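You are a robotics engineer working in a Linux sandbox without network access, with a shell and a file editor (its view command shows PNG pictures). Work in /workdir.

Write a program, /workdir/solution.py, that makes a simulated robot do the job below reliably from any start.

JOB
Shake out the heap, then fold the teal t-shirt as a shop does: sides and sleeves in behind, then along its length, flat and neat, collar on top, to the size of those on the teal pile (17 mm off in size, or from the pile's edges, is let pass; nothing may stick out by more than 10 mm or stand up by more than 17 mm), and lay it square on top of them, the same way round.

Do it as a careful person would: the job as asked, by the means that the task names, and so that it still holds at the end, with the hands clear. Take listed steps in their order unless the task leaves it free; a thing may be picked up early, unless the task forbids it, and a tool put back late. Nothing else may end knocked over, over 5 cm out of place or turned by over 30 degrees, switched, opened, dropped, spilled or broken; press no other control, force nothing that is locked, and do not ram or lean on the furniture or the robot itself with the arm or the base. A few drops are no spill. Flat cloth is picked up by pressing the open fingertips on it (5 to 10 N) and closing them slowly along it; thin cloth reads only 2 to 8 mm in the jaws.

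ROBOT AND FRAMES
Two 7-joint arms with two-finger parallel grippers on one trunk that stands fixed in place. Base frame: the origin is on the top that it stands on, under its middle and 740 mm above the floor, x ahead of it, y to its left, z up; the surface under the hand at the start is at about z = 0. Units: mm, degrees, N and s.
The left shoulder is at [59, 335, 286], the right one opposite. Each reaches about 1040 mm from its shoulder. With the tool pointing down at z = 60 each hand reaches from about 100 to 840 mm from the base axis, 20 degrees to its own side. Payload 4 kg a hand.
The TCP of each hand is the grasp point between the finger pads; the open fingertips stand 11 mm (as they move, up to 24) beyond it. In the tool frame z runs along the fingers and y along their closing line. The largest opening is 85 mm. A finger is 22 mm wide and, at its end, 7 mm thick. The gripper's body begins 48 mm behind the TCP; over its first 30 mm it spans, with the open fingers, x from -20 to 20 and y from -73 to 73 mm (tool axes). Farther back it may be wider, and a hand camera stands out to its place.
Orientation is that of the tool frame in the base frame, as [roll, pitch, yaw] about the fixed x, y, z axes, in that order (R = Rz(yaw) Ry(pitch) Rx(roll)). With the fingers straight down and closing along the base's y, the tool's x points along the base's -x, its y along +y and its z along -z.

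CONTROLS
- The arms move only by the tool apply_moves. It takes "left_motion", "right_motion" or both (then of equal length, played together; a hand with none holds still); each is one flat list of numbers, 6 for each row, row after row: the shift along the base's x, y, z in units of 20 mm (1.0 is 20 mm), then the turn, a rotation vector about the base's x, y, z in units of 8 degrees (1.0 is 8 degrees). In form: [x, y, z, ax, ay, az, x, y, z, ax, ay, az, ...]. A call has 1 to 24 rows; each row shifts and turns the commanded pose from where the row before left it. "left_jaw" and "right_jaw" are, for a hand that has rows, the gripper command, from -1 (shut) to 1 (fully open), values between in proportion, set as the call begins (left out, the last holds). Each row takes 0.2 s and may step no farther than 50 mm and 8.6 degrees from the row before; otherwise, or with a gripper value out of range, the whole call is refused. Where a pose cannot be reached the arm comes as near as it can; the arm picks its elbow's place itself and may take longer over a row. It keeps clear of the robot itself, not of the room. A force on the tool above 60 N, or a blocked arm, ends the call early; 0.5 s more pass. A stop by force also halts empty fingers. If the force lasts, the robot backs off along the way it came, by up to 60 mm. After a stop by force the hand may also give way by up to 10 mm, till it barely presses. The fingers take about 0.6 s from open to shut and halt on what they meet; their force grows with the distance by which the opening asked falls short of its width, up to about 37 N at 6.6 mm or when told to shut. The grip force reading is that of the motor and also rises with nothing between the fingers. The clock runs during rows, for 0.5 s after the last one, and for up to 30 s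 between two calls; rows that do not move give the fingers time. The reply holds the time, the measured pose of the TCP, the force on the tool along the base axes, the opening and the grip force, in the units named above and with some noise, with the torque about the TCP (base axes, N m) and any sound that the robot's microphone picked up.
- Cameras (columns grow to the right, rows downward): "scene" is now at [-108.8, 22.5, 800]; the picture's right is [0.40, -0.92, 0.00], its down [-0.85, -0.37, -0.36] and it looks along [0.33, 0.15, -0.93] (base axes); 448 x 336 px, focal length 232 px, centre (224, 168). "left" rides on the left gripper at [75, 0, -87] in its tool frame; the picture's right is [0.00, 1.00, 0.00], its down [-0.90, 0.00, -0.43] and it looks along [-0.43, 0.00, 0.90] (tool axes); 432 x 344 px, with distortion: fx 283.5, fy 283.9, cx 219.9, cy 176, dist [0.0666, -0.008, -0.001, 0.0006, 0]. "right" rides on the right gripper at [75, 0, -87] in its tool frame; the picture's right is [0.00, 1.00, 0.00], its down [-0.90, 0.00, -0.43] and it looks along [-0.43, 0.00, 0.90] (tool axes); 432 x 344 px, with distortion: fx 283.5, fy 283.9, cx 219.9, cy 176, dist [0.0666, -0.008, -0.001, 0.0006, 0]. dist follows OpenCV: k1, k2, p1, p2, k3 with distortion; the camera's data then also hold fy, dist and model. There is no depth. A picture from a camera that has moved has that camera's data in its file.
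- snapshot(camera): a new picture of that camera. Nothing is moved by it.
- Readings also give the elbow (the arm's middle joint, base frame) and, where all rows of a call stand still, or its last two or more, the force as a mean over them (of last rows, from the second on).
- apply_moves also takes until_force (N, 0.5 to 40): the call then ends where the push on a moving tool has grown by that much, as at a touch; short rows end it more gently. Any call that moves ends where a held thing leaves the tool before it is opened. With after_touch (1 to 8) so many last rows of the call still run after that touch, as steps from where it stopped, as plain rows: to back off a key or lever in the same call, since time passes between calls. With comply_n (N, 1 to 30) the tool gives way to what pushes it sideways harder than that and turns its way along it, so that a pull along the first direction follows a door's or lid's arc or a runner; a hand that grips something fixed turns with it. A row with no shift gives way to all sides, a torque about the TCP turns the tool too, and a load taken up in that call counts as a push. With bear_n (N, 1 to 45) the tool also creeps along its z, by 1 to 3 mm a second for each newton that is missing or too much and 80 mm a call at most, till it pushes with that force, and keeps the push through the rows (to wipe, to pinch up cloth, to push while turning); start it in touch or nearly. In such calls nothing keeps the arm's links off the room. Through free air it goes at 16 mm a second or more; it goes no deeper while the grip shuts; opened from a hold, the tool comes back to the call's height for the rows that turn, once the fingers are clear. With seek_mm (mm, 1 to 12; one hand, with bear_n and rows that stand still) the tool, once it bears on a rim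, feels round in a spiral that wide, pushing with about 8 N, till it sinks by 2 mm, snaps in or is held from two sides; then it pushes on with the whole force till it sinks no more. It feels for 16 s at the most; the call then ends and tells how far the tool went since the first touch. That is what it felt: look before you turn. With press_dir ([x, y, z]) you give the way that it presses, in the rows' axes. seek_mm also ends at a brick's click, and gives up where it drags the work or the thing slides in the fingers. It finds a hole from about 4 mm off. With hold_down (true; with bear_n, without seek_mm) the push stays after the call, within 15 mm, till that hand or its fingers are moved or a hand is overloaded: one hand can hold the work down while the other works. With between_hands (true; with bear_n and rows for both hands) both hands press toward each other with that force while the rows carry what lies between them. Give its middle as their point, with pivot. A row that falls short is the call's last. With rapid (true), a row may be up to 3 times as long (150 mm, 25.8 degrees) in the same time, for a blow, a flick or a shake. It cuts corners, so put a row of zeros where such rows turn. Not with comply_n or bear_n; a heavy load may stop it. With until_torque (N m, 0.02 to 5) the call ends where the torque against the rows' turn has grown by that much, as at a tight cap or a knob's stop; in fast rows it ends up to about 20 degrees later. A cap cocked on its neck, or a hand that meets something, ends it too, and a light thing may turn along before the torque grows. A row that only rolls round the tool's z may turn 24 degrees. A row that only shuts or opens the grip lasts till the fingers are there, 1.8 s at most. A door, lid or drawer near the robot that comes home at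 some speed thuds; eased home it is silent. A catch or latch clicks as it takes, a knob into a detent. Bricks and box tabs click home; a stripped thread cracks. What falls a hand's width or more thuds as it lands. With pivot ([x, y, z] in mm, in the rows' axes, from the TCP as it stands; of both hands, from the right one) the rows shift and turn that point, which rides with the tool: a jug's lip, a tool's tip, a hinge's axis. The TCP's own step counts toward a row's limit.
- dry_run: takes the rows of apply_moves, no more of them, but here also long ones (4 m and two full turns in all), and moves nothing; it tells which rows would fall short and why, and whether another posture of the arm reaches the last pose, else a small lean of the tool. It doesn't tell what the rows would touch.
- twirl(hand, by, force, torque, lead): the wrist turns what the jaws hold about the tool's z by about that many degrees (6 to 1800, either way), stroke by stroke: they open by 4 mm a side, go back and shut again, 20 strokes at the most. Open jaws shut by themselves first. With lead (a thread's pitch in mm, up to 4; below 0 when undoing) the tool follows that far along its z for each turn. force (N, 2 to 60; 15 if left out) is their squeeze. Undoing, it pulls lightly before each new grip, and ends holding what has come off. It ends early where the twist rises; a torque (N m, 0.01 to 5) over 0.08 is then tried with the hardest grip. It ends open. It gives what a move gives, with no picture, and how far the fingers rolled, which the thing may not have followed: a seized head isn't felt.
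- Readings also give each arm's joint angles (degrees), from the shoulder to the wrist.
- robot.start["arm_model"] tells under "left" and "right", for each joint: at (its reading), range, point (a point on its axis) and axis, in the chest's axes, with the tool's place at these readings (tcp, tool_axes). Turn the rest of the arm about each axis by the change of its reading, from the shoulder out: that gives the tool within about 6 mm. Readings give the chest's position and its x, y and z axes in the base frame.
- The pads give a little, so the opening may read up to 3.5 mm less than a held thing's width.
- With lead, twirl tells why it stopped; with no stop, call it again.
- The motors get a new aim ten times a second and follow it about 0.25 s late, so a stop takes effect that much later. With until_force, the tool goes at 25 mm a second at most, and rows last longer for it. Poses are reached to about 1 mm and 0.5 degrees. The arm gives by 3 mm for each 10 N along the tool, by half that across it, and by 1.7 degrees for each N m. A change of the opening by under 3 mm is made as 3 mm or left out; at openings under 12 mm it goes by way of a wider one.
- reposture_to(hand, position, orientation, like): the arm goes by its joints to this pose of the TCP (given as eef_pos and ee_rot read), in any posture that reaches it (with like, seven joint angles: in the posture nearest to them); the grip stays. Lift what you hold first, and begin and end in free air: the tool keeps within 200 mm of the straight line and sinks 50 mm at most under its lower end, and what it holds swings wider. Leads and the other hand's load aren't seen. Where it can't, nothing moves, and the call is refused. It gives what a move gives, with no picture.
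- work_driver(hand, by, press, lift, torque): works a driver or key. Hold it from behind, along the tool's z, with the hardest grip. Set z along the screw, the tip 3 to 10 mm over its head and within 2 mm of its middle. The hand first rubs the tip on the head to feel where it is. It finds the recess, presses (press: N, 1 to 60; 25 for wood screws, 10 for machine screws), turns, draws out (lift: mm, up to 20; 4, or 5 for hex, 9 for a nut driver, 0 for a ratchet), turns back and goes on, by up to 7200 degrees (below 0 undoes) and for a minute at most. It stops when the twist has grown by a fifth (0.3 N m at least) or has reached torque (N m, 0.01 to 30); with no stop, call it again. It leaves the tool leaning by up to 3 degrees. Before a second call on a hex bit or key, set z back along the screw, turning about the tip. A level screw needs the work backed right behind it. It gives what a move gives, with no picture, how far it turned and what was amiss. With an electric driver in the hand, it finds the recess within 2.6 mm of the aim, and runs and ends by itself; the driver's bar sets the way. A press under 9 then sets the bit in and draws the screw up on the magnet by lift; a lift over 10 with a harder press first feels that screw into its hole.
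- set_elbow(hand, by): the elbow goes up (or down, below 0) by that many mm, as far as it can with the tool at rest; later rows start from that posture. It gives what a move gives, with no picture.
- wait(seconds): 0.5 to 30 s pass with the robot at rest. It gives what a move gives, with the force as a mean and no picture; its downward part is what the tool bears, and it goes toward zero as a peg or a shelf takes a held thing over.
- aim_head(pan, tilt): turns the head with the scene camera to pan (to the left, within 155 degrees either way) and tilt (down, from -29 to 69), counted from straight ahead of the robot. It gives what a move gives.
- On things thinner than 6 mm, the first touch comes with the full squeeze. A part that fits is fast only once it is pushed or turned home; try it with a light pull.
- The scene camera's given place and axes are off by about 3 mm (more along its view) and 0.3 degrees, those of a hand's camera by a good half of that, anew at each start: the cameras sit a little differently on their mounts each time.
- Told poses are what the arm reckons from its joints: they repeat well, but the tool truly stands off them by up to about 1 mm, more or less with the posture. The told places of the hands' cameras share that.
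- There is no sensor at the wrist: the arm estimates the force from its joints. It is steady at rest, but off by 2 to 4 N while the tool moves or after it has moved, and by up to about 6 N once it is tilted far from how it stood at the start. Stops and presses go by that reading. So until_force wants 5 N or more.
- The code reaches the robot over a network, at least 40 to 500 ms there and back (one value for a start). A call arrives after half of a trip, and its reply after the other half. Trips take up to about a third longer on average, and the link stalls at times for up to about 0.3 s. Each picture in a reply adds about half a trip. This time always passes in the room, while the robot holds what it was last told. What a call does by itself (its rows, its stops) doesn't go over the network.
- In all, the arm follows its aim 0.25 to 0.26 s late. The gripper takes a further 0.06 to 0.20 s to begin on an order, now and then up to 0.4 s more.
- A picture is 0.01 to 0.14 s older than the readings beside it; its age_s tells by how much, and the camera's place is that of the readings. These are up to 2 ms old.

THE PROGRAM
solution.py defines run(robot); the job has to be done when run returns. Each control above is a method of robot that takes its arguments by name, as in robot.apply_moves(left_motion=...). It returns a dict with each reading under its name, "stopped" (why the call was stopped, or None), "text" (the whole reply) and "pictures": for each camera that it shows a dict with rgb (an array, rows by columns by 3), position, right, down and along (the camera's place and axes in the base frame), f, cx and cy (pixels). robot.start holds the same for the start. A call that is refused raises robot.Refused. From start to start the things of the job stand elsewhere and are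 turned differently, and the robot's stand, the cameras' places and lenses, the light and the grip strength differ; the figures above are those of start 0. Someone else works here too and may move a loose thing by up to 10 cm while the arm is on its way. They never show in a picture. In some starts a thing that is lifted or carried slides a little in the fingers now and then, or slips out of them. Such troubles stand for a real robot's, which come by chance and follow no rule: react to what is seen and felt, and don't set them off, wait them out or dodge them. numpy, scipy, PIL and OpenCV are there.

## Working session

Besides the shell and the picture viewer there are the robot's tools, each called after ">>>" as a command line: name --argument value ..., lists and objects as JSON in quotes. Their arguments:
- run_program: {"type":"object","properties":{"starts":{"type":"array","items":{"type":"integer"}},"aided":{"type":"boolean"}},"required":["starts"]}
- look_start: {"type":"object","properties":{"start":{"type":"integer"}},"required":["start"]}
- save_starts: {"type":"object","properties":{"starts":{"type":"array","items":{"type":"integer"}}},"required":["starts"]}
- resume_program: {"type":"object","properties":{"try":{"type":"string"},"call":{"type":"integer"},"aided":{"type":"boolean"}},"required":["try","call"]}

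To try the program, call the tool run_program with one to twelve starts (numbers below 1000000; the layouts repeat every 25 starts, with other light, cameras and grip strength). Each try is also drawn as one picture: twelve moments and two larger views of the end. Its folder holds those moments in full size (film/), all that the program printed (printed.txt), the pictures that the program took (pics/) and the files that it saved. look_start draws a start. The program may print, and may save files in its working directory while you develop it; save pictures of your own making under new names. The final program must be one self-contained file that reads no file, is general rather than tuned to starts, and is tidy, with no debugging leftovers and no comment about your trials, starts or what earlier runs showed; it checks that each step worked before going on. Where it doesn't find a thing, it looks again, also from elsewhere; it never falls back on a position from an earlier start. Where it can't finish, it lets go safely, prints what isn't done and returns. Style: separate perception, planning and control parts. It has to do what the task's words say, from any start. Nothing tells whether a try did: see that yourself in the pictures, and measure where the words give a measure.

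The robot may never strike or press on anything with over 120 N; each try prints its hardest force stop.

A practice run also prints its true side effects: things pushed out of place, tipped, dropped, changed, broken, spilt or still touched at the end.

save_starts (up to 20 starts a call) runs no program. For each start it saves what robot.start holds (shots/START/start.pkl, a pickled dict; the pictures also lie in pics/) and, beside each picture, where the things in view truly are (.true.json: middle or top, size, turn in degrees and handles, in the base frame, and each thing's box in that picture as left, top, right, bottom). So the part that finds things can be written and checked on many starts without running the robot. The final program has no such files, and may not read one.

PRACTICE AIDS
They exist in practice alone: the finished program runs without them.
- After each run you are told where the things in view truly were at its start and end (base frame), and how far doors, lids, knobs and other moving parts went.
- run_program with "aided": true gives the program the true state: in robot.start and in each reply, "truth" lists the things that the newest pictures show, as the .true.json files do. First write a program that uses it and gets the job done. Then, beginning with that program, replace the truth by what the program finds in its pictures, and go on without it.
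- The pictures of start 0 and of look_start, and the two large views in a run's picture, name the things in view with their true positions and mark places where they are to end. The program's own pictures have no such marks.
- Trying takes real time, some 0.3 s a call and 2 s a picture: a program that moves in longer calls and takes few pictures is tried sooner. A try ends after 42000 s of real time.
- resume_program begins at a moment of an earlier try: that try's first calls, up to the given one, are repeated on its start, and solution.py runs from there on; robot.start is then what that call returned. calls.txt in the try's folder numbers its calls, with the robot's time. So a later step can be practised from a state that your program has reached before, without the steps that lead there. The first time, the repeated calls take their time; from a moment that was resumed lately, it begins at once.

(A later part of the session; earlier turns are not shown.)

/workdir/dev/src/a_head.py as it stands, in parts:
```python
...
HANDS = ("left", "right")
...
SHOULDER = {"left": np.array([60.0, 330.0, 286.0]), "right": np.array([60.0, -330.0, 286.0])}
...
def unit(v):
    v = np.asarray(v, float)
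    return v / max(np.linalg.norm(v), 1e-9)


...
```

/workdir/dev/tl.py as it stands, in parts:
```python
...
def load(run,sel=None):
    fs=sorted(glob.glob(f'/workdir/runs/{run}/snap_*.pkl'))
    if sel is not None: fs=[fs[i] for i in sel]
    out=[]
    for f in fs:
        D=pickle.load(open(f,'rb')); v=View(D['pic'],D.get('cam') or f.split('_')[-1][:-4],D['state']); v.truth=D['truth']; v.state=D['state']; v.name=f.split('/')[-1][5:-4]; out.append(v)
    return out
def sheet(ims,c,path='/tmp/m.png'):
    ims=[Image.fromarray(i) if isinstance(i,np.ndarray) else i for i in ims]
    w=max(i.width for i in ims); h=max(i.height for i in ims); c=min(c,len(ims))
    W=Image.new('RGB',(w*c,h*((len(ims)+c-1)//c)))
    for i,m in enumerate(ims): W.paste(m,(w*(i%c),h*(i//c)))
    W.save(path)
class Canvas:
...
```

```bash
cd /workdir; grep -h -H "!\|^pile\|^half\|^hem" runs/008_*/log.txt | sed 's/.*008_//; s/log.txt//' | cut -c1-420 | sed -E 's/^([a-z0-9]+\/:\[[0-9]+\]).*(  ! .*)/\1\2/'; cut -c1-200 runs/008_start1/log.txt
```

```text
start0/:pile [260.1, 286.6] 18.155544575796213 180.0 220.5 53.0810815213841 wall 648.0 line -70.0
start0/:half 227.90015432093696 {'left': np.float64(34.293308599397115), 'right': np.float64(-266.8558364619263)}
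start0/:hem [516.5, 63.8] [493.6, -229.5] 294.24424821328546
start0/:[40]  ! ["stopped in row 2 (left hand): the force on the tool changed by as much as was asked; the commanded pose now lies on the row's line, as far along as the tool got"]
start0/:half 141.40202997263884 {'left': np.float64(259.5739212599009), 'right': np.float64(-270.0)}
start0/:[43]  ! ['right hand out of reach, approached as far as the arm can: row 6 (row 6: joint 1, 6 at its end (1 is at the shoulder); short by 11.0 mm and 1.0 degrees)']
start1/:pile [227.9, 575.4] -5.469121791022883 178.0 218.0 54.08965567049933 wall 648.0 line 70.0
start1/:[24]  ! ["stopped in row 6 (right hand): the force on the tool changed by as much as was asked; the commanded pose now lies on the row's line, as far along as the tool got"]
start1/:half 196.65119076499403 {'left': np.float64(54.29136217098426), 'right': np.float64(-178.93897317014216)}
start1/:hem [497.6, 235.5] [500.1, -60.4] 295.9138917614037
start1/:[39]  ! ["stopped in row 2 (left hand): the force on the tool changed by as much as was asked; the commanded pose now lies on the row's line, as far along as the tool got"]
start1/:half 130.50009090906084 {'left': np.float64(180.0), 'right': np.float64(-180.0)}
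start10/:pile [290.8, 279.3] -23.234680709438408 182.0 222.5 50.79751052359543 wall 650.0 line -70.0
start10/:[24]  ! ["stopped in row 7 (left hand): the force on the tool changed by as much as was asked; the commanded pose now lies on the row's line, as far along as the tool got"]
start10/:half 224.05679496608622 {'left': np.float64(92.25828751758345), 'right': np.float64(-272.35490185426056)}
start10/:hem [488.1, 104.4] [485.9, -200.9] 305.3262537978348
start10/:[39]  ! ["stopped in row 2 (right hand): the force on the tool changed by as much as was asked; the commanded pose now lies on the row's line, as far along as the tool got"]
start10/:half 151.50758656922386 {'left': np.float64(259.5739212599009), 'right': np.float64(-270.0)}
start10/:[42]  ! ['right hand out of reach, approached as far as the arm can: row 5 (row 5: joint 1, 6 at its end (1 is at the shoulder); short by 43.0 mm and 4.0 degrees)']
start12/:pile [286.4, 309.9] -11.5511331969547 178.0 220.0 55.64655073348235 wall 648.0 line -25.0
start12/:[20]  ! ['the left upper arm leant on something, up to 46 N', 'hardest press of base, trunk or arm so far: 43 N']
start12/:[21]  ! ['the left upper arm leant on something, up to 32 N', 'hardest press of base, trunk or arm so far: 43 N']
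start12/:[22]  ! ['the left upper arm leant on something, up to 11 N', 'hardest press of base, trunk or arm so far: 43 N']
start12/:[23]  ! ['the left upper arm leant on something, up to 10 N', 'hardest press of base, trunk or arm so far: 43 N', 'stopped in row 3 (left hand): the held thing left the tool; the commanded pose is now the measured one']
start14/:pile [227.7, 590.5] 31.924770868725783 177.5 218.0 55.61533854960459 wall 646.0 line 120.0
start14/:[18]  ! ['left hand out of reach, approached as far as the arm can: row 10 (row 10: the arm would meet the other arm; short by 14.0 mm and 15.0 degrees)', 'right hand out of reach, approached as far as the arm can: row 10 (row 10: the arm would meet the other arm; short by 9.0 mm and 2.0 degrees)']
start14/:[19]  ! ['left hand out of reach, approached as far as the arm can: row 1 (row 1: the arm would meet the other arm; short by 20.0 mm and 5.0 degrees)']
start2/:pile [277.5, 343.1] -3.945668842085867 181.0 222.0 53.63698803471531 wall 648.0 line 0.0
start2/:[19]  ! ['left hand out of reach, approached as far as the arm can: row 1 (row 1: joint 1 at its end (1 is at the shoulder); short by 34.0 mm and 1.0 degrees)']
start3/:pile [265.1, 584.5] 5.292418023396569 178.0 216.5 54.62435858797577 wall 652.0 line 120.0
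start3/:[25]  ! ["stopped in row 7 (right hand): the force on the tool changed by as much as was asked; the commanded pose now lies on the row's line, as far along as the tool got"]
start3/:half 207.15239316897674 {'left': np.float64(174.80527286472352), 'right': np.float64(-258.81407483429035)}
start3/:hem [474.4, 283.9] [480.1, -10.4] 294.39362882776226
start3/:[40]  ! ["stopped in row 3 (right hand): the force on the tool changed by as much as was asked; the commanded pose now lies on the row's line, as far along as the tool got"]
start3/:half 139.10521893484847 {'left': np.float64(135.0), 'right': np.float64(-135.0)}
start3/:[43]  ! ['left hand out of reach, approached as far as the arm can: row 6 (row 6: joint 1, 6 at its end (1 is at the shoulder); short by 17.0 mm and 2.0 degrees)']
start4/:pile [294.0, 354.2] -7.999344206517943 180.0 221.5 55.19153791569567 wall 648.0 line 0.0
start4/:[12]  ! ["left hand out of reach, approached as far as the arm can: row 6 (row 6: the arm would meet the robot's body; short by 15.0 mm and 6.0 degrees)"]
start4/:[15]  ! ["left hand out of reach, approached as far as the arm can: row 1 (row 1: the arm would meet the robot's body; short by 52.0 mm and 7.0 degrees)"]
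start4/:[18]  ! ["left hand out of reach, approached as far as the arm can: row 1 (row 1: the arm would meet the robot's body; short by 38.0 mm and 16.0 degrees)"]
start4/:[19]  ! ['left hand out of reach, approached as far as the arm can: row 7 (row 7: joint 4 at its end (1 is at the shoulder); short by 21.0 mm and 6.0 degrees)']
start5/:pile [247.2, 319.2] 5.954039320953342 179.0 210.0 53.97938836778932 wall 650.0 line -20.0
start5/:[19]  ! ['left hand out of reach, approached as far as the arm can: row 1 (row 1: joint 1 at its end (1 is at the shoulder); short by 21.0 mm and 0.0 degrees)']
start7/:pile [238.3, 167.9] -11.287566583546154 181.5 219.5 51.98147819410581 wall 646.0 line -175.0
start7/:[24]  ! ["stopped in row 7 (right hand): the force on the tool changed by as much as was asked; the commanded pose now lies on the row's line, as far along as the tool got"]
start7/:half 199.50064164549224 {'left': np.float64(23.688112217495885), 'right': np.float64(-181.67262847729648)}
start7/:hem [466.6, 7.7] [500.3, -284.1] 293.7309679557211
start7/:[39]  ! ["stopped in row 3 (left hand): the force on the tool changed by as much as was asked; the commanded pose now lies on the row's line, as far along as the tool got"]
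start7/:half 142.05068768710865 {'left': np.float64(135.0), 'right': np.float64(-303.1798301198642)}
start7/:[42]  ! ['right hand out of reach, approached as far as the arm can: row 6 (row 6: joint 3, 6 at its end (1 is at the shoulder); short by 31.0 mm and 4.0 degrees)']
[1] t=1.3 r=3 L[429, 505, 271] F[0, 0, 0] w85.1 q7=-143 | R[376, 17, 353] F[0, 0, 0] w85.1 q7=134
[2] t=4.3 r=6 L[290, 492, 456] F[2, -1, 0] w85.1 q7=-30 | R[300, -18, 456] F[0, 1, -3] w85.1 q7=24
   [3] snap0 left  [[142, 186, 1], [215, 185, 1], [258, 77, 1], [176, 264, 1], [302, 148, 5]] top 111.0 open 0.21
   [4] snap1 right  [[142, 186, 1], [215, 185, 1], [258, 77, 1], [176, 264, 1], [302, 148, 5]] top 111.0 open 0.21
[5] t=7.7 r=6 L[253, 265, 456] F[2, -1, 0] w85.1 q7=-19 | R[283, -304, 456] F[-2, 0, -1] w85.1 q7=35
   [6] snap2 left  [[142, 186, 1], [215, 185, 1], [258, 77, 1], [176, 264, 1], [302, 148, 5]] top 111.0 open 0.21
   [7] snap3 right  [[142, 186, 1], [215, 185, 1], [258, 77, 1], [176, 264, 1], [302, 148, 5]] top 111.0 open 0.21
[8] t=10.4 r=4 L[179, 538, 336] F[2, -1, 0] w85.1 q7=-51 | R[283, -304, 455] F[-2, 0, -1] w85.1 q7=35
   [9] snap4 left  [[142, 186, 1], [215, 185, 1], [258, 77, 1], [176, 264, 1], [302, 148, 5]] top 111.0 open 0.21
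[10] t=12.1 r=3 L[272, 546, 350] F[1, -2, 0] w85.1 q7=-25 | R[283, -304, 455] F[-2, 0, -1] w85.1 q7=35
   [11] snap5 left  [[142, 186, 1], [215, 185, 1], [258, 77, 1], [176, 264, 1], [302, 148, 5]] top 111.0 open 0.21
pile [227.9, 575.4] -5.469121791022883 178.0 218.0 54.08965567049933 wall 648.0 line 70.0
[12] t=16.1 r=7 L[162, 293, 330] F[3, 1, 1] w85.1 q7=33 | R[289, 76, 331] F[-2, 1, -1] w85.1 q7=33
   [13] snap6 left _heap [[142, 186, 1], [215, 185, 1], [258, 77, 1], [176, 264, 1], [302, 148, 5]] top 111.0 open 0.21
   [14] snap7 right _heap [[142, 186, 1], [215, 185, 1], [258, 77, 1], [176, 264, 1], [302, 148, 5]] top 111.0 open 0.21
[15] t=20.2 r=8 L[303, 301, 331] F[0, -1, 3] w85.1 q7=43 | R[180, 46, 328] F[0, -1, -3] w85.1 q7=6
   [16] snap8 left _heap [[142, 186, 1], [215, 185, 1], [258, 77, 1], [176, 264, 1], [302, 148, 5]] top 111.0 open 0.21
   [17] snap9 right _heap [[142, 186, 1], [215, 185, 1], [258, 77, 1], [176, 264, 1], [302, 148, 5]] top 111.0 open 0.21
grips [175.2, 267.5, 25.2, 27.4, -30.2, -15.7] [266.0, 84.6, 23.0, -152.5, -0.0, -0.0]
[18] t=23.2 r=6 L[174, 266, 165] F[0, -1, 1] w31.6 q7=66 | R[267, 86, 162] F[1, 0, -2] w32.5 q7=-6
[19] t=24.7 r=16 L[174, 266, 65] F[1, 0, 2] w31.6 q7=65 | R[267, 85, 63] F[0, -1, -2] w32.5 q7=-0
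[20] t=25.6 r=25 L[174, 266, 34] F[0, -2, 1] w31.6 q7=66 | R[267, 86, 32] F[-1, 0, 1] w32.5 q7=2
[21] t=26.6 r=24 L[175, 266, 29] F[0, -1, 12] w31.9 q7=66 | R[266, 86, 27] F[0, 0, 9] w32.8 q7=3
[22] t=32.4 r=182 L[176, 265, 30] F[2, -2, 15] w3.1 q7=66 | R[267, 87, 28] F[2, 2, 7] w4.8 q7=3
[23] t=35.8 r=79 L[379, 168, 440] F[1, -2, 0] w1.1 q7=65 | R[381, -29, 440] F[1, 0, -2] w4.5 q7=-21
[24] t=41.2 r=101 L[380, 274, 440] F[0, -2, 1] w1.1 q7=76 | R[381, -134, 440] F[1, 2, -2] w4.8 q7=-14   ! ["stopped in row 6 (right hand): the force on the tool changed by as much as was asked; the co
half 196.65119076499403 {'left': np.float64(54.29136217098426), 'right': np.float64(-178.93897317014216)}
[25] t=44.9 r=66 L[379, 267, 430] F[2, -2, 2] w1.1 q7=82 | R[380, -127, 430] F[1, 2, 0] w4.5 q7=-21
[26] t=49.2 r=80 L[270, 252, 100] F[1, 0, 0] w1.1 q7=42 | R[270, -112, 100] F[1, 1, -2] w4.5 q7=-12
[27] t=50.8 r=24 L[270, 252, 99] F[1, -1, 0] w40.0 q7=42 | R[270, -112, 100] F[1, 1, -2] w40.3 q7=-11
[28] t=52.2 r=5 L[271, 252, 209] F[0, -2, 1] w40.0 q7=58 | R[269, -113, 210] F[1, 0, -1] w40.3 q7=-32
[29] t=54.8 r=5 L[351, 229, 396] F[2, -2, 0] w85.1 q7=47 | R[350, -89, 396] F[-1, 1, -1] w85.1 q7=65
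   [30] snap10 left _lay1 [[499, 235, 2], [496, -52, 3], [291, -123, 6], [281, 307, 3], [378, 83, 6]] top 39.0 open 0.64
   [31] snap11 right _lay1 [[499, 235, 2], [496, -52, 3], [291, -123, 6], [281, 307, 3], [378, 83, 6]] top 39.0 open 0.64
hem [497.6, 235.5] [500.1, -60.4] 295.9138917614037
style 1 [481.8, 213.4, 23.2, 180.5, -0.0, -0.0] [483.9, -38.5, 23.2, -179.5, -0.0, -0.0]
[32] t=58.4 r=6 L[482, 214, 102] F[2, -2, 3] w29.7 q7=-41 | R[484, -40, 103] F[0, 0, -1] w30.0 q7=-0
[33] t=59.4 r=2 L[482, 214, 63] F[1, 1, 3] w29.7 q7=-49 | R[484, -40, 63] F[0, 0, -3] w30.5 q7=2
[34] t=60.5 r=7 L[482, 214, 31] F[1, 0, 1] w29.7 q7=-54 | R[484, -40, 33] F[1, 1, -2] w30.5 q7=4
[35] t=61.4 r=15 L[483, 214, 26] F[-2, 0, 8] w30.0 q7=-56 | R[483, -39, 26] F[0, 3, 2] w30.5 q7=4
[36] t=62.3 r=21 L[482, 214, 26] F[-1, 0, 8] w30.0 q7=-56 | R[484, -39, 25] F[-1, 2, 6] w30.5 q7=4
[37] t=68.0 r=153 L[483, 214, 27] F[0, 0, 10] w3.6 q7=-57 | R[484, -38, 26] F[0, 1, 7] w3.9 q7=4
[38] t=72.4 r=105 L[331, 194, 539] F[0, 0, 2] w3.6 q7=-8 | R[330, -54, 539] F[0, 0, -5] w3.6 q7=-32
[39] t=74.2 r=31 L[330, 207, 539] F[0, -4, 0] w3.6 q7=-4 | R[330, -68, 539] F[1, 4, -2] w3.6 q7=-32   ! ["stopped in row 2 (left hand): the force on the tool changed by as much as was asked; the comma
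half 130.50009090906084 {'left': np.float64(180.0), 'right': np.float64(-180.0)}
[40] t=79.0 r=89 L[331, 201, 530] F[0, -1, 2] w3.6 q7=5 | R[330, -61, 530] F[0, 1, -1] w3.6 q7=-49
   [41] snap12 scene _hang [[357, 193, 492], [348, -53, 498], [345, -80, 191], [338, 237, 191], [311, 69, 127]] top 522.0 open 0.17
[42] t=85.0 r=102 L[444, 201, 137] F[1, -3, 2] w3.6 q7=-47 | R[443, -60, 137] F[0, 2, 0] w3.6 q7=-8
[43] t=86.9 r=33 L[556, 201, 30] F[-7, 0, 5] w3.6 q7=-50 | R[556, -60, 30] F[-6, 3, 0] w3.6 q7=-2
[44] t=88.8 r=27 L[556, 201, 30] F[0, -1, 1] w40.3 q7=-50 | R[555, -60, 30] F[-1, 0, -2] w39.5 q7=-2
[45] t=90.2 r=10 L[554, 200, 136] F[-8, -1, -4] w40.3 q7=-43 | R[554, -62, 136] F[-5, 0, -6] w39.5 q7=-7
[46] t=92.5 r=5 L[350, 229, 396] F[1, -2, 2] w85.1 q7=35 | R[350, -89, 396] F[-1, -1, -2] w85.1 q7=64
   [47] snap13 left _lay2 [[579, 222, 2], [556, -63, 1], [265, -78, 4], [263, 246, 1], [158, 71, 2]] top 28.0 open 0.91
   [48] snap14 right _lay2 [[579, 222, 2], [556, -63, 1], [265, -78, 4], [263, 246, 1], [158, 71, 2]] top 28.0 open 0.91
```

View /workdir/runs/008_start1/film.png

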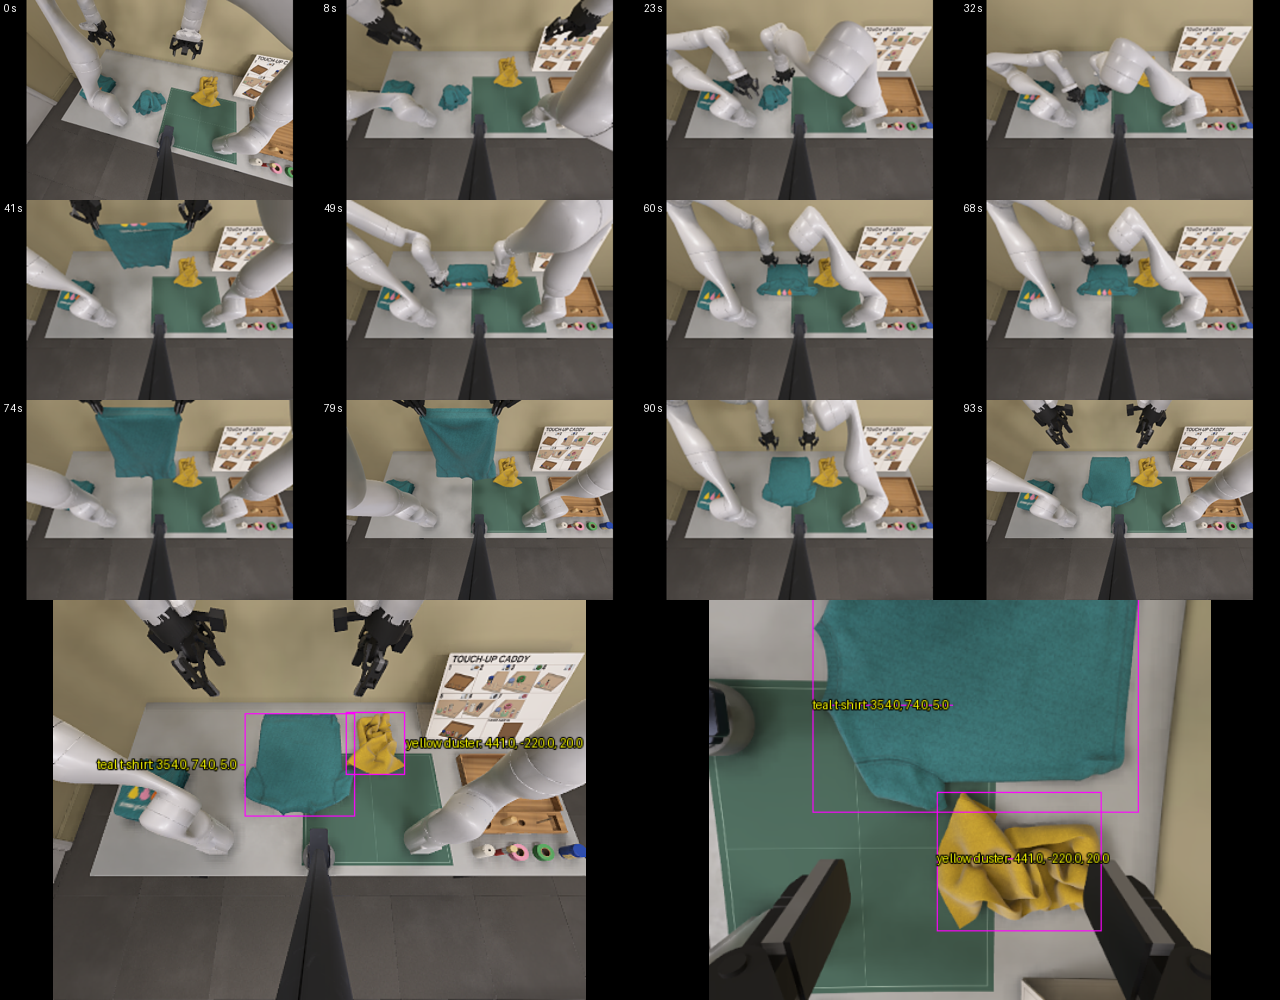

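```bash
cd /workdir; cat > /tmp/t.py <<'E'
exec(open('/workdir/dev/tl.py').read())
ims=[]
V=load('008_start1',[13,14]); ims.append(Canvas(V,(350,70),260,260,0.9,4,'lay2').im)
for s in (0,1,3,7,10):
    V=load(f'008_start{s}'); V=[v for v in V if 'lay1' in v.name]
    ims.append(Canvas(V,(350,V[0].place[1]-110),260,260,0.9,4,str(s)).im)
sheet(ims,3)
E
python3 /tmp/t.py; for s in 0 3 7 10; do grep -A7 "^style" runs/008_start$s/log.txt | cut -c1-130; done; sed -n 1,40p runs/008_start12/calls.txt | cut -c1-150 | tail -8
```

```text
style 0 [493.3, 49.6, 23.2, 265.5, -0.0, -0.0] [472.9, -211.9, 23.2, -274.5, 0.0, 0.0]
[33] t=62.3 r=10 L[493, 50, 103] F[-1, -1, 2] w29.6 q7=-73 | R[474, -212, 104] F[1, -1, 1] w30.4 q7=-127
[34] t=63.1 r=2 L[494, 50, 63] F[-1, -1, 1] w29.6 q7=-71 | R[474, -212, 64] F[1, -1, 0] w30.4 q7=-135
[35] t=64.8 r=18 L[494, 50, 32] F[-1, 0, 1] w29.6 q7=-70 | R[474, -212, 33] F[0, -1, 0] w30.4 q7=-142
[36] t=65.7 r=17 L[494, 49, 26] F[-2, 0, 6] w29.6 q7=-70 | R[474, -212, 26] F[0, 0, 5] w30.4 q7=-144
[37] t=66.5 r=20 L[494, 49, 26] F[-2, 0, 6] w29.6 q7=-70 | R[474, -212, 26] F[-1, 0, 7] w30.8 q7=-145
[38] t=67.8 r=33 L[495, 50, 27] F[-1, -1, 6] w2.4 q7=-69 | R[474, -212, 27] F[-1, 0, 8] w4.1 q7=-145
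[39] t=72.0 r=100 L[331, 58, 538] F[0, -2, 1] w2.4 q7=-100 | R[330, -199, 540] F[1, 1, 0] w4.1 q7=-99
style 3 [454.8, 263.5, 23.0, 136.1, -0.0, 0.0] [459.7, 9.2, 23.0, -133.9, -0.0, -0.0]
[33] t=69.0 r=10 L[455, 264, 102] F[-1, -1, -1] w31.6 q7=11 | R[460, 8, 104] F[1, -1, -1] w31.6 q7=0
[34] t=70.0 r=3 L[454, 264, 62] F[0, 0, -1] w31.6 q7=2 | R[461, 8, 64] F[0, -1, 0] w31.6 q7=0
[35] t=71.2 r=11 L[454, 264, 31] F[0, -1, 1] w31.6 q7=-6 | R[460, 8, 33] F[0, -1, 0] w31.6 q7=-0
[36] t=72.3 r=20 L[455, 264, 26] F[-1, 1, 7] w31.6 q7=-8 | R[460, 8, 26] F[1, 0, 4] w32.0 q7=-0
[37] t=73.4 r=29 L[455, 264, 26] F[-1, 1, 8] w32.0 q7=-8 | R[460, 8, 26] F[0, -1, 6] w32.0 q7=-0
[38] t=79.2 r=148 L[456, 263, 26] F[-1, -2, 8] w2.0 q7=-7 | R[461, 9, 26] F[1, 0, 6] w4.4 q7=-0
[39] t=83.4 r=83 L[330, 246, 538] F[0, -1, 0] w2.0 q7=52 | R[330, -4, 541] F[1, 0, -1] w4.0 q7=-6
style 3 [449.0, -14.5, 23.0, 141.6, -0.0, 0.0] [478.2, -266.5, 23.0, -298.4, 0.0, 0.0]
[32] t=52.9 r=9 L[449, -14, 103] F[-1, -1, 1] w32.3 q7=5 | R[478, -267, 103] F[0, 0, 0] w32.3 q7=-137
[33] t=54.4 r=3 L[450, -14, 63] F[0, 0, 1] w32.3 q7=6 | R[478, -267, 63] F[-1, 2, 0] w32.3 q7=-145
[34] t=55.2 r=6 L[450, -14, 32] F[0, 0, -1] w32.3 q7=6 | R[478, -267, 32] F[-1, 0, -1] w32.3 q7=-151
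[35] t=56.0 r=13 L[450, -14, 26] F[-2, -1, 4] w32.8 q7=6 | R[479, -267, 25] F[-1, 0, 6] w32.3 q7=-153
[36] t=56.7 r=16 L[450, -14, 26] F[-2, -1, 6] w32.8 q7=6 | R[479, -267, 25] F[-1, 0, 6] w32.3 q7=-153
[37] t=62.3 r=152 L[451, -15, 27] F[0, 0, 9] w3.6 q7=6 | R[479, -266, 26] F[0, 2, 6] w3.2 q7=-153
[38] t=65.7 r=80 L[330, -50, 540] F[1, -2, -1] w3.2 q7=-6 | R[330, -299, 539] F[-2, 3, -2] w3.2 q7=-112
style 0 [465.9, 88.6, 23.2, 269.6, -0.0, -0.0] [464.1, -184.8, 23.2, -270.4, 0.0, 0.0]
[32] t=55.1 r=11 L[467, 90, 101] F[1, 3, 0] w29.9 q7=-78 | R[465, -187, 104] F[0, 0, 1] w30.4 q7=-131
[33] t=55.9 r=3 L[466, 90, 61] F[0, 1, 0] w29.9 q7=-75 | R[464, -186, 64] F[0, -1, 2] w30.4 q7=-139
[34] t=56.7 r=7 L[467, 90, 30] F[0, 2, 0] w29.9 q7=-72 | R[465, -187, 33] F[0, 0, 1] w30.4 q7=-146
[35] t=57.8 r=17 L[468, 90, 26] F[0, 1, 10] w30.4 q7=-72 | R[465, -187, 25] F[1, -1, 3] w30.4 q7=-146
[36] t=58.6 r=12 L[468, 90, 26] F[0, 1, 10] w30.4 q7=-72 | R[465, -186, 25] F[-2, 0, 6] w30.4 q7=-147
[37] t=64.2 r=152 L[468, 90, 26] F[2, 2, 10] w3.6 q7=-72 | R[466, -186, 26] F[-1, 0, 7] w3.2 q7=-146
[38] t=67.3 r=74 L[330, 65, 538] F[1, 1, 0] w3.6 q7=-106 | R[331, -205, 541] F[1, 0, 0] w3.2 q7=-98
16 19.6 s snapshot
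17 19.9 s snapshot
18 23.4 s apply_moves
19 24.8 s apply_moves
20 25.6 s apply_moves
21 26.4 s apply_moves
22 32.0 s apply_moves
23 33.0 s apply_moves
```

View /tmp/m.png

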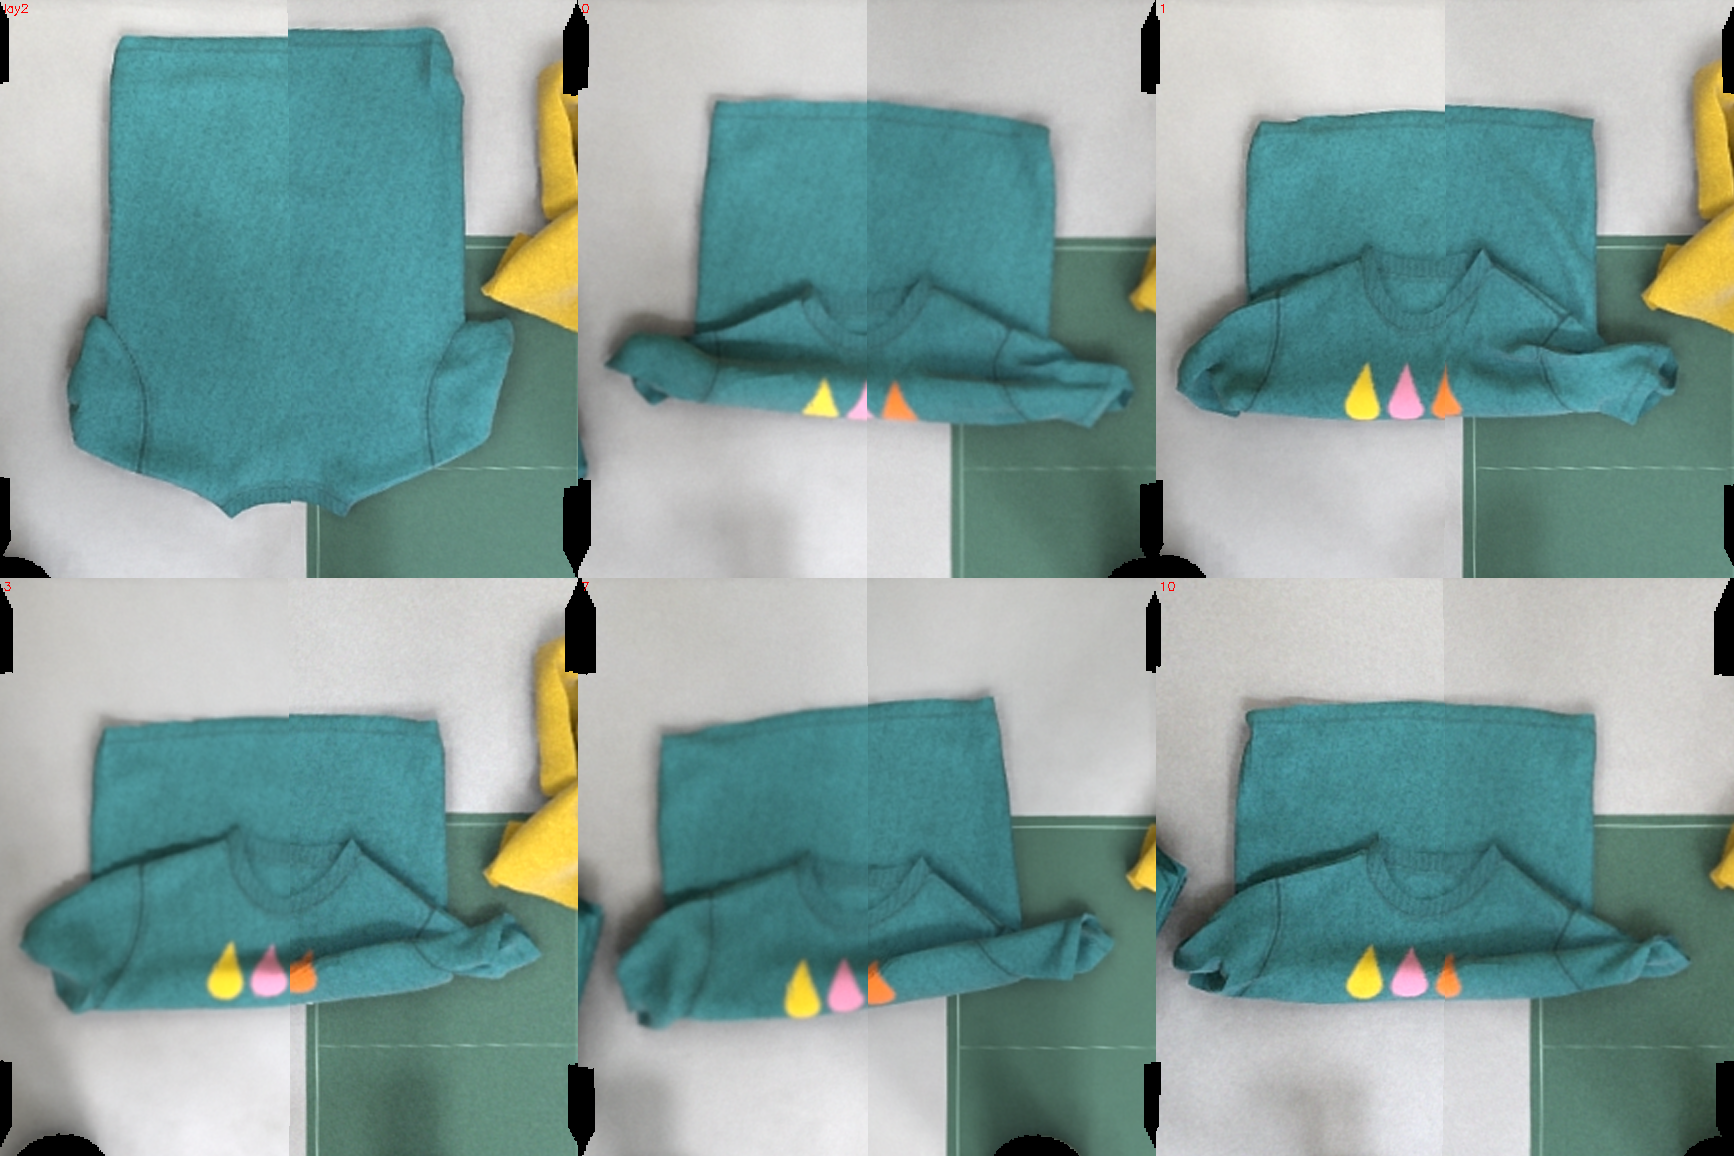

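```bash
cd /workdir; cat > /tmp/t.py <<'E'
exec(open('/workdir/dev/tl.py').read())
def swivel(hand,st):
    tcp=np.array(st[hand+'_eef_pos']); R=Rotation.from_euler('xyz',st[hand+'_ee_rot'],degrees=True)
    w=tcp+R.apply([0,0,-310]); e=unit(w-SHOULDER[hand]); up=unit(np.array([0,0,1.])-e*e[2]); lf=np.cross(up,e)
    el=np.array(st[hand+'_elbow'])-SHOULDER[hand]
    return np.degrees(np.arctan2(el@lf,el@up))
for s in (0,1,3,4,12):
    last=None
    for f in sorted(glob.glob(f'/workdir/runs/008_start{s}/snap_*.pkl')):
        st=pickle.load(open(f,'rb'))['state']
        if st['time']==last: continue
        last=st['time']
        print(s,f[-18:-4],*[f"{h[0]} sw={swivel(h,st):.0f} q={np.round(st[h+'_joint angles']).astype(int).tolist()} ez={st[h+'_elbow'][2]:.0f}" for h in HANDS])
E
python3 /tmp/t.py; sed -n '/^grips/,$p' runs/008_start12/log.txt | cut -c1-120 | head -8;  for s in 2 5 4 14; do sed -n '/^grips/,$p' runs/008_start$s/log.txt | cut -c1-120 | head -3; done
```

```text
0 /snap_000_left l sw=-9 q=[-57, -16, -14, 94, -6, 86, 8] ez=690 r sw=-1 q=[31, 0, -21, 81, 0, 83, 0] ez=707
0 /snap_002_left l sw=-39 q=[-37, -30, -19, 99, -19, 96, 34] ez=650 r sw=-5 q=[13, -23, 3, 98, 2, 89, -3] ez=673
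0 /snap_004_left l sw=-50 q=[-35, -41, -11, 124, -16, 84, 42] ez=603 r sw=-5 q=[13, -23, 3, 98, 2, 89, -3] ez=673
0 /snap_005_left l sw=-16 q=[-47, -14, -39, 106, -11, 85, 19] ez=693 r sw=-5 q=[13, -23, 3, 98, 2, 89, -3] ez=673
0 _006_left_heap l sw=-150 q=[8, -58, -6, 132, -24, 80, 76] ez=510 r sw=-1 q=[41, -2, 5, 110, -29, 68, 64] ez=706
0 _008_left_heap l sw=4 q=[17, -6, 18, 116, -26, 86, 97] ez=705 r sw=21 q=[42, -28, -16, 128, -22, 51, 41] ez=656
0 _010_left_lay1 l sw=1 q=[38, 2, 11, 91, -15, 80, 64] ez=706 r sw=-74 q=[119, -43, 56, 97, 28, 93, 28] ez=595
0 012_scene_hang l sw=-34 q=[130, 15, 119, 71, -24, 100, -100] ez=691 r sw=37 q=[137, 19, 149, 79, -21, 102, -86] ez=682
1 /snap_000_left l sw=40 q=[33, -25, 35, 95, 23, 91, -30] ez=668 r sw=32 q=[136, 17, 112, 83, -23, 88, 24] ez=687
1 /snap_002_left l sw=24 q=[50, -28, 12, 100, 11, 92, -19] ez=659 r sw=41 q=[132, 28, 163, 99, -18, 95, 35] ez=655
1 /snap_004_left l sw=54 q=[18, -37, 34, 121, 32, 81, -51] ez=626 r sw=41 q=[132, 28, 163, 99, -18, 95, 35] ez=655
1 /snap_005_left l sw=17 q=[40, -12, 62, 104, 23, 83, -25] ez=698 r sw=41 q=[132, 28, 163, 99, -18, 95, 35] ez=655
1 _006_left_heap l sw=124 q=[73, -61, 20, 128, 11, 82, 33] ez=490 r sw=-28 q=[173, -25, 110, 94, 0, 61, 33] ez=671
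1 _008_left_heap l sw=83 q=[104, -56, 63, 107, 19, 91, 43] ez=523 r sw=-14 q=[120, -13, 42, 119, 12, 40, 6] ez=697
1 _010_left_lay1 l sw=50 q=[105, -30, 63, 97, 16, 86, 47] ez=652 r sw=1 q=[69, 1, 43, 91, -15, 81, 65] ez=706
1 012_scene_hang l sw=-41 q=[133, 20, 146, 79, -23, 103, 5] ez=679 r sw=-9 q=[110, -5, 59, 70, 5, 94, -49] ez=705
1 _013_left_lay2 l sw=66 q=[114, -39, 58, 97, 24, 90, 35] ez=616 r sw=-0 q=[47, 1, 20, 91, -15, 80, 64] ez=706
3 /snap_000_left l sw=74 q=[67, -38, 37, 95, 39, 106, -55] ez=618 r sw=-2 q=[64, -1, 12, 82, 0, 82, 0] ez=707
3 /snap_002_left l sw=52 q=[86, -33, 21, 100, 24, 99, -42] ez=639 r sw=-30 q=[50, -27, 18, 99, 15, 92, -24] ez=662
3 /snap_004_left l sw=85 q=[54, -50, 38, 119, 44, 98, -73] ez=561 r sw=-30 q=[50, -27, 18, 99, 15, 92, -24] ez=662
3 /snap_005_left l sw=64 q=[83, -41, 66, 100, 46, 105, -56] ez=609 r sw=-30 q=[50, -27, 18, 99, 15, 92, -24] ez=662
3 _006_left_heap l sw=110 q=[60, -67, 41, 117, 19, 97, 64] ez=457 r sw=5 q=[60, 28, 12, 71, -32, 71, 48] ez=656
3 _008_left_heap l sw=81 q=[95, -58, 72, 93, 23, 106, 64] ez=517 r sw=4 q=[92, 10, 22, 100, -11, 40, 25] ez=700
3 _010_left_lay1 l sw=-11 q=[121, 6, 138, 97, -20, 93, 107] ez=703 r sw=-5 q=[13, 7, -25, 85, -10, 78, 54] ez=704
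3 012_scene_hang l sw=-46 q=[126, 23, 152, 81, -22, 103, 62] ez=672 r sw=-3 q=[37, 4, -14, 64, 1, 94, -5] ez=706
4 /snap_000_left l sw=19 q=[3, -18, 23, 95, 11, 87, -14] ez=686 r sw=-2 q=[63, -1, 11, 82, 0, 82, 0] ez=707
4 /snap_002_left l sw=1 q=[20, -26, 0, 100, 1, 90, -2] ez=665 r sw=-32 q=[50, -27, 19, 99, 15, 92, -24] ez=661
4 /snap_004_left l sw=16 q=[9, -35, 6, 124, 6, 75, -12] ez=631 r sw=-31 q=[50, -27, 18, 99, 15, 92, -24] ez=662
4 /snap_005_left l sw=4 q=[14, -7, 16, 104, 3, 83, -4] ez=704 r sw=-31 q=[50, -27, 18, 99, 15, 92, -24] ez=662
4 _006_left_heap l sw=160 q=[100, -61, 6, 127, 10, 91, -10] ez=493 r sw=3 q=[74, 6, 27, 103, -31, 64, 55] ez=704
4 _008_left_heap l sw=151 q=[102, -62, 9, 127, 11, 91, -9] ez=487 r sw=-2 q=[74, -5, 10, 114, -18, 48, 36] ez=705
12 /snap_000_left l sw=29 q=[-151, 21, -140, 93, 20, 89, -23] ez=679 r sw=-1 q=[34, 0, -18, 82, 0, 82, 0] ez=707
12 /snap_002_left l sw=15 q=[-135, 27, -165, 99, 10, 91, -11] ez=663 r sw=-7 q=[16, -23, 4, 98, 3, 89, -4] ez=673
12 /snap_004_left l sw=24 q=[-143, 37, -166, 124, 15, 77, -23] ez=623 r sw=-7 q=[16, -23, 5, 98, 3, 89, -4] ez=672
12 /snap_005_left l sw=5 q=[-137, 8, -140, 104, 4, 83, -2] ez=703 r sw=-7 q=[16, -23, 5, 98, 3, 89, -4] ez=672
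12 _006_left_heap l sw=-8 q=[-20, 38, -176, 132, 32, 92, -67] ez=620 r sw=-2 q=[44, -3, 6, 112, -29, 67, 62] ez=706
12 _008_left_heap l sw=158 q=[-17, 83, -163, 117, 40, 112, -41] ez=340 r sw=22 q=[45, -29, -17, 129, -21, 50, 37] ez=654
grips [99.0, 163.2, 25.5, -20.0, -24.4, 8.9] [200.3, -13.1, 23.0, -230.0, -0.0, 0.0]
[18] t=23.4 r=7 L[100, 164, 165] F[1, 1, 3] w32.3 q7=17 | R[200, -12, 162] F[1, -1, 0] w31.7 q7=-64
[19] t=24.8 r=11 L[99, 165, 66] F[1, 0, 2] w32.3 q7=33 | R[201, -14, 63] F[1, 0, 0] w31.7 q7=-56
[20] t=25.6 r=23 L[102, 164, 36] F[-2, 2, 1] w32.3 q7=39 | R[200, -14, 31] F[0, 0, 1] w31.7 q7=-52   ! ['the left upper 
[21] t=26.4 r=25 L[101, 163, 30] F[2, 1, 8] w32.8 q7=41 | R[200, -12, 26] F[-1, 0, 7] w31.9 q7=-51   ! ['the left upper 
[22] t=32.0 r=252 L[100, 162, 30] F[0, -1, 11] w5.5 q7=41 | R[201, -11, 26] F[1, 1, 7] w4.8 q7=-52   ! ['the left upper 
[23] t=33.0 r=31 L[110, 161, 129] F[2, 1, 1] w0.0 q7=42 | R[207, -17, 126] F[-1, 1, -1] w4.8 q7=-65   ! ['the left upper
Traceback (most recent call last):
grips [164.8, 105.8, 23.7, 131.1, -2.6, 3.0] [296.1, -49.6, 23.0, -230.8, -0.0, 0.0]
[18] t=22.7 r=10 L[165, 105, 166] F[0, 1, 1] w31.5 q7=-50 | R[296, -50, 163] F[0, 0, 0] w32.5 q7=-87
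[19] t=23.5 r=2 L[165, 105, 166] F[0, 1, 1] w31.5 q7=-50 | R[297, -51, 131] F[1, -1, 0] w32.5 q7=-85   ! ['left hand out
grips [172.9, 153.7, 24.8, 115.6, -5.2, 10.8] [257.7, -34.6, 23.0, -247.3, -0.0, 0.0]
[18] t=27.7 r=9 L[172, 153, 165] F[1, 0, 2] w31.7 q7=-33 | R[258, -34, 163] F[1, 0, -1] w32.3 q7=-68
[19] t=29.0 r=3 L[173, 153, 153] F[2, 1, 2] w31.7 q7=-40 | R[258, -35, 130] F[-1, -1, 0] w32.3 q7=-65   ! ['left hand ou
grips [70.5, 204.7, 25.1, 39.2, 27.9, 22.7] [220.0, 82.8, 23.0, -139.3, -0.0, -0.0]
[18] t=16.6 r=3 L[119, 283, 334] F[-3, -2, 6] w32.5 q7=-9 | R[176, 54, 296] F[0, -1, -1] w32.0 q7=24   ! ["left hand out
[19] t=19.4 r=7 L[100, 244, 224] F[6, -14, 21] w32.0 q7=21 | R[198, 68, 179] F[-1, 0, 0] w32.0 q7=5   ! ['left hand out 
grips [231.9, 334.9, 25.1, 281.3, -7.0, 35.3] [260.4, 138.8, 23.0, -84.6, 0.0, -0.0]
[18] t=18.9 r=9 L[249, 340, 192] F[0, 0, 0] w31.5 q7=-76 | R[253, 134, 186] F[-3, -1, 2] w31.5 q7=69   ! ['left hand out
[19] t=21.9 r=7 L[249, 340, 191] F[0, 0, 1] w31.5 q7=-75 | R[254, 135, 166] F[-1, 0, 1] w31.5 q7=35   ! ['left hand out 
```

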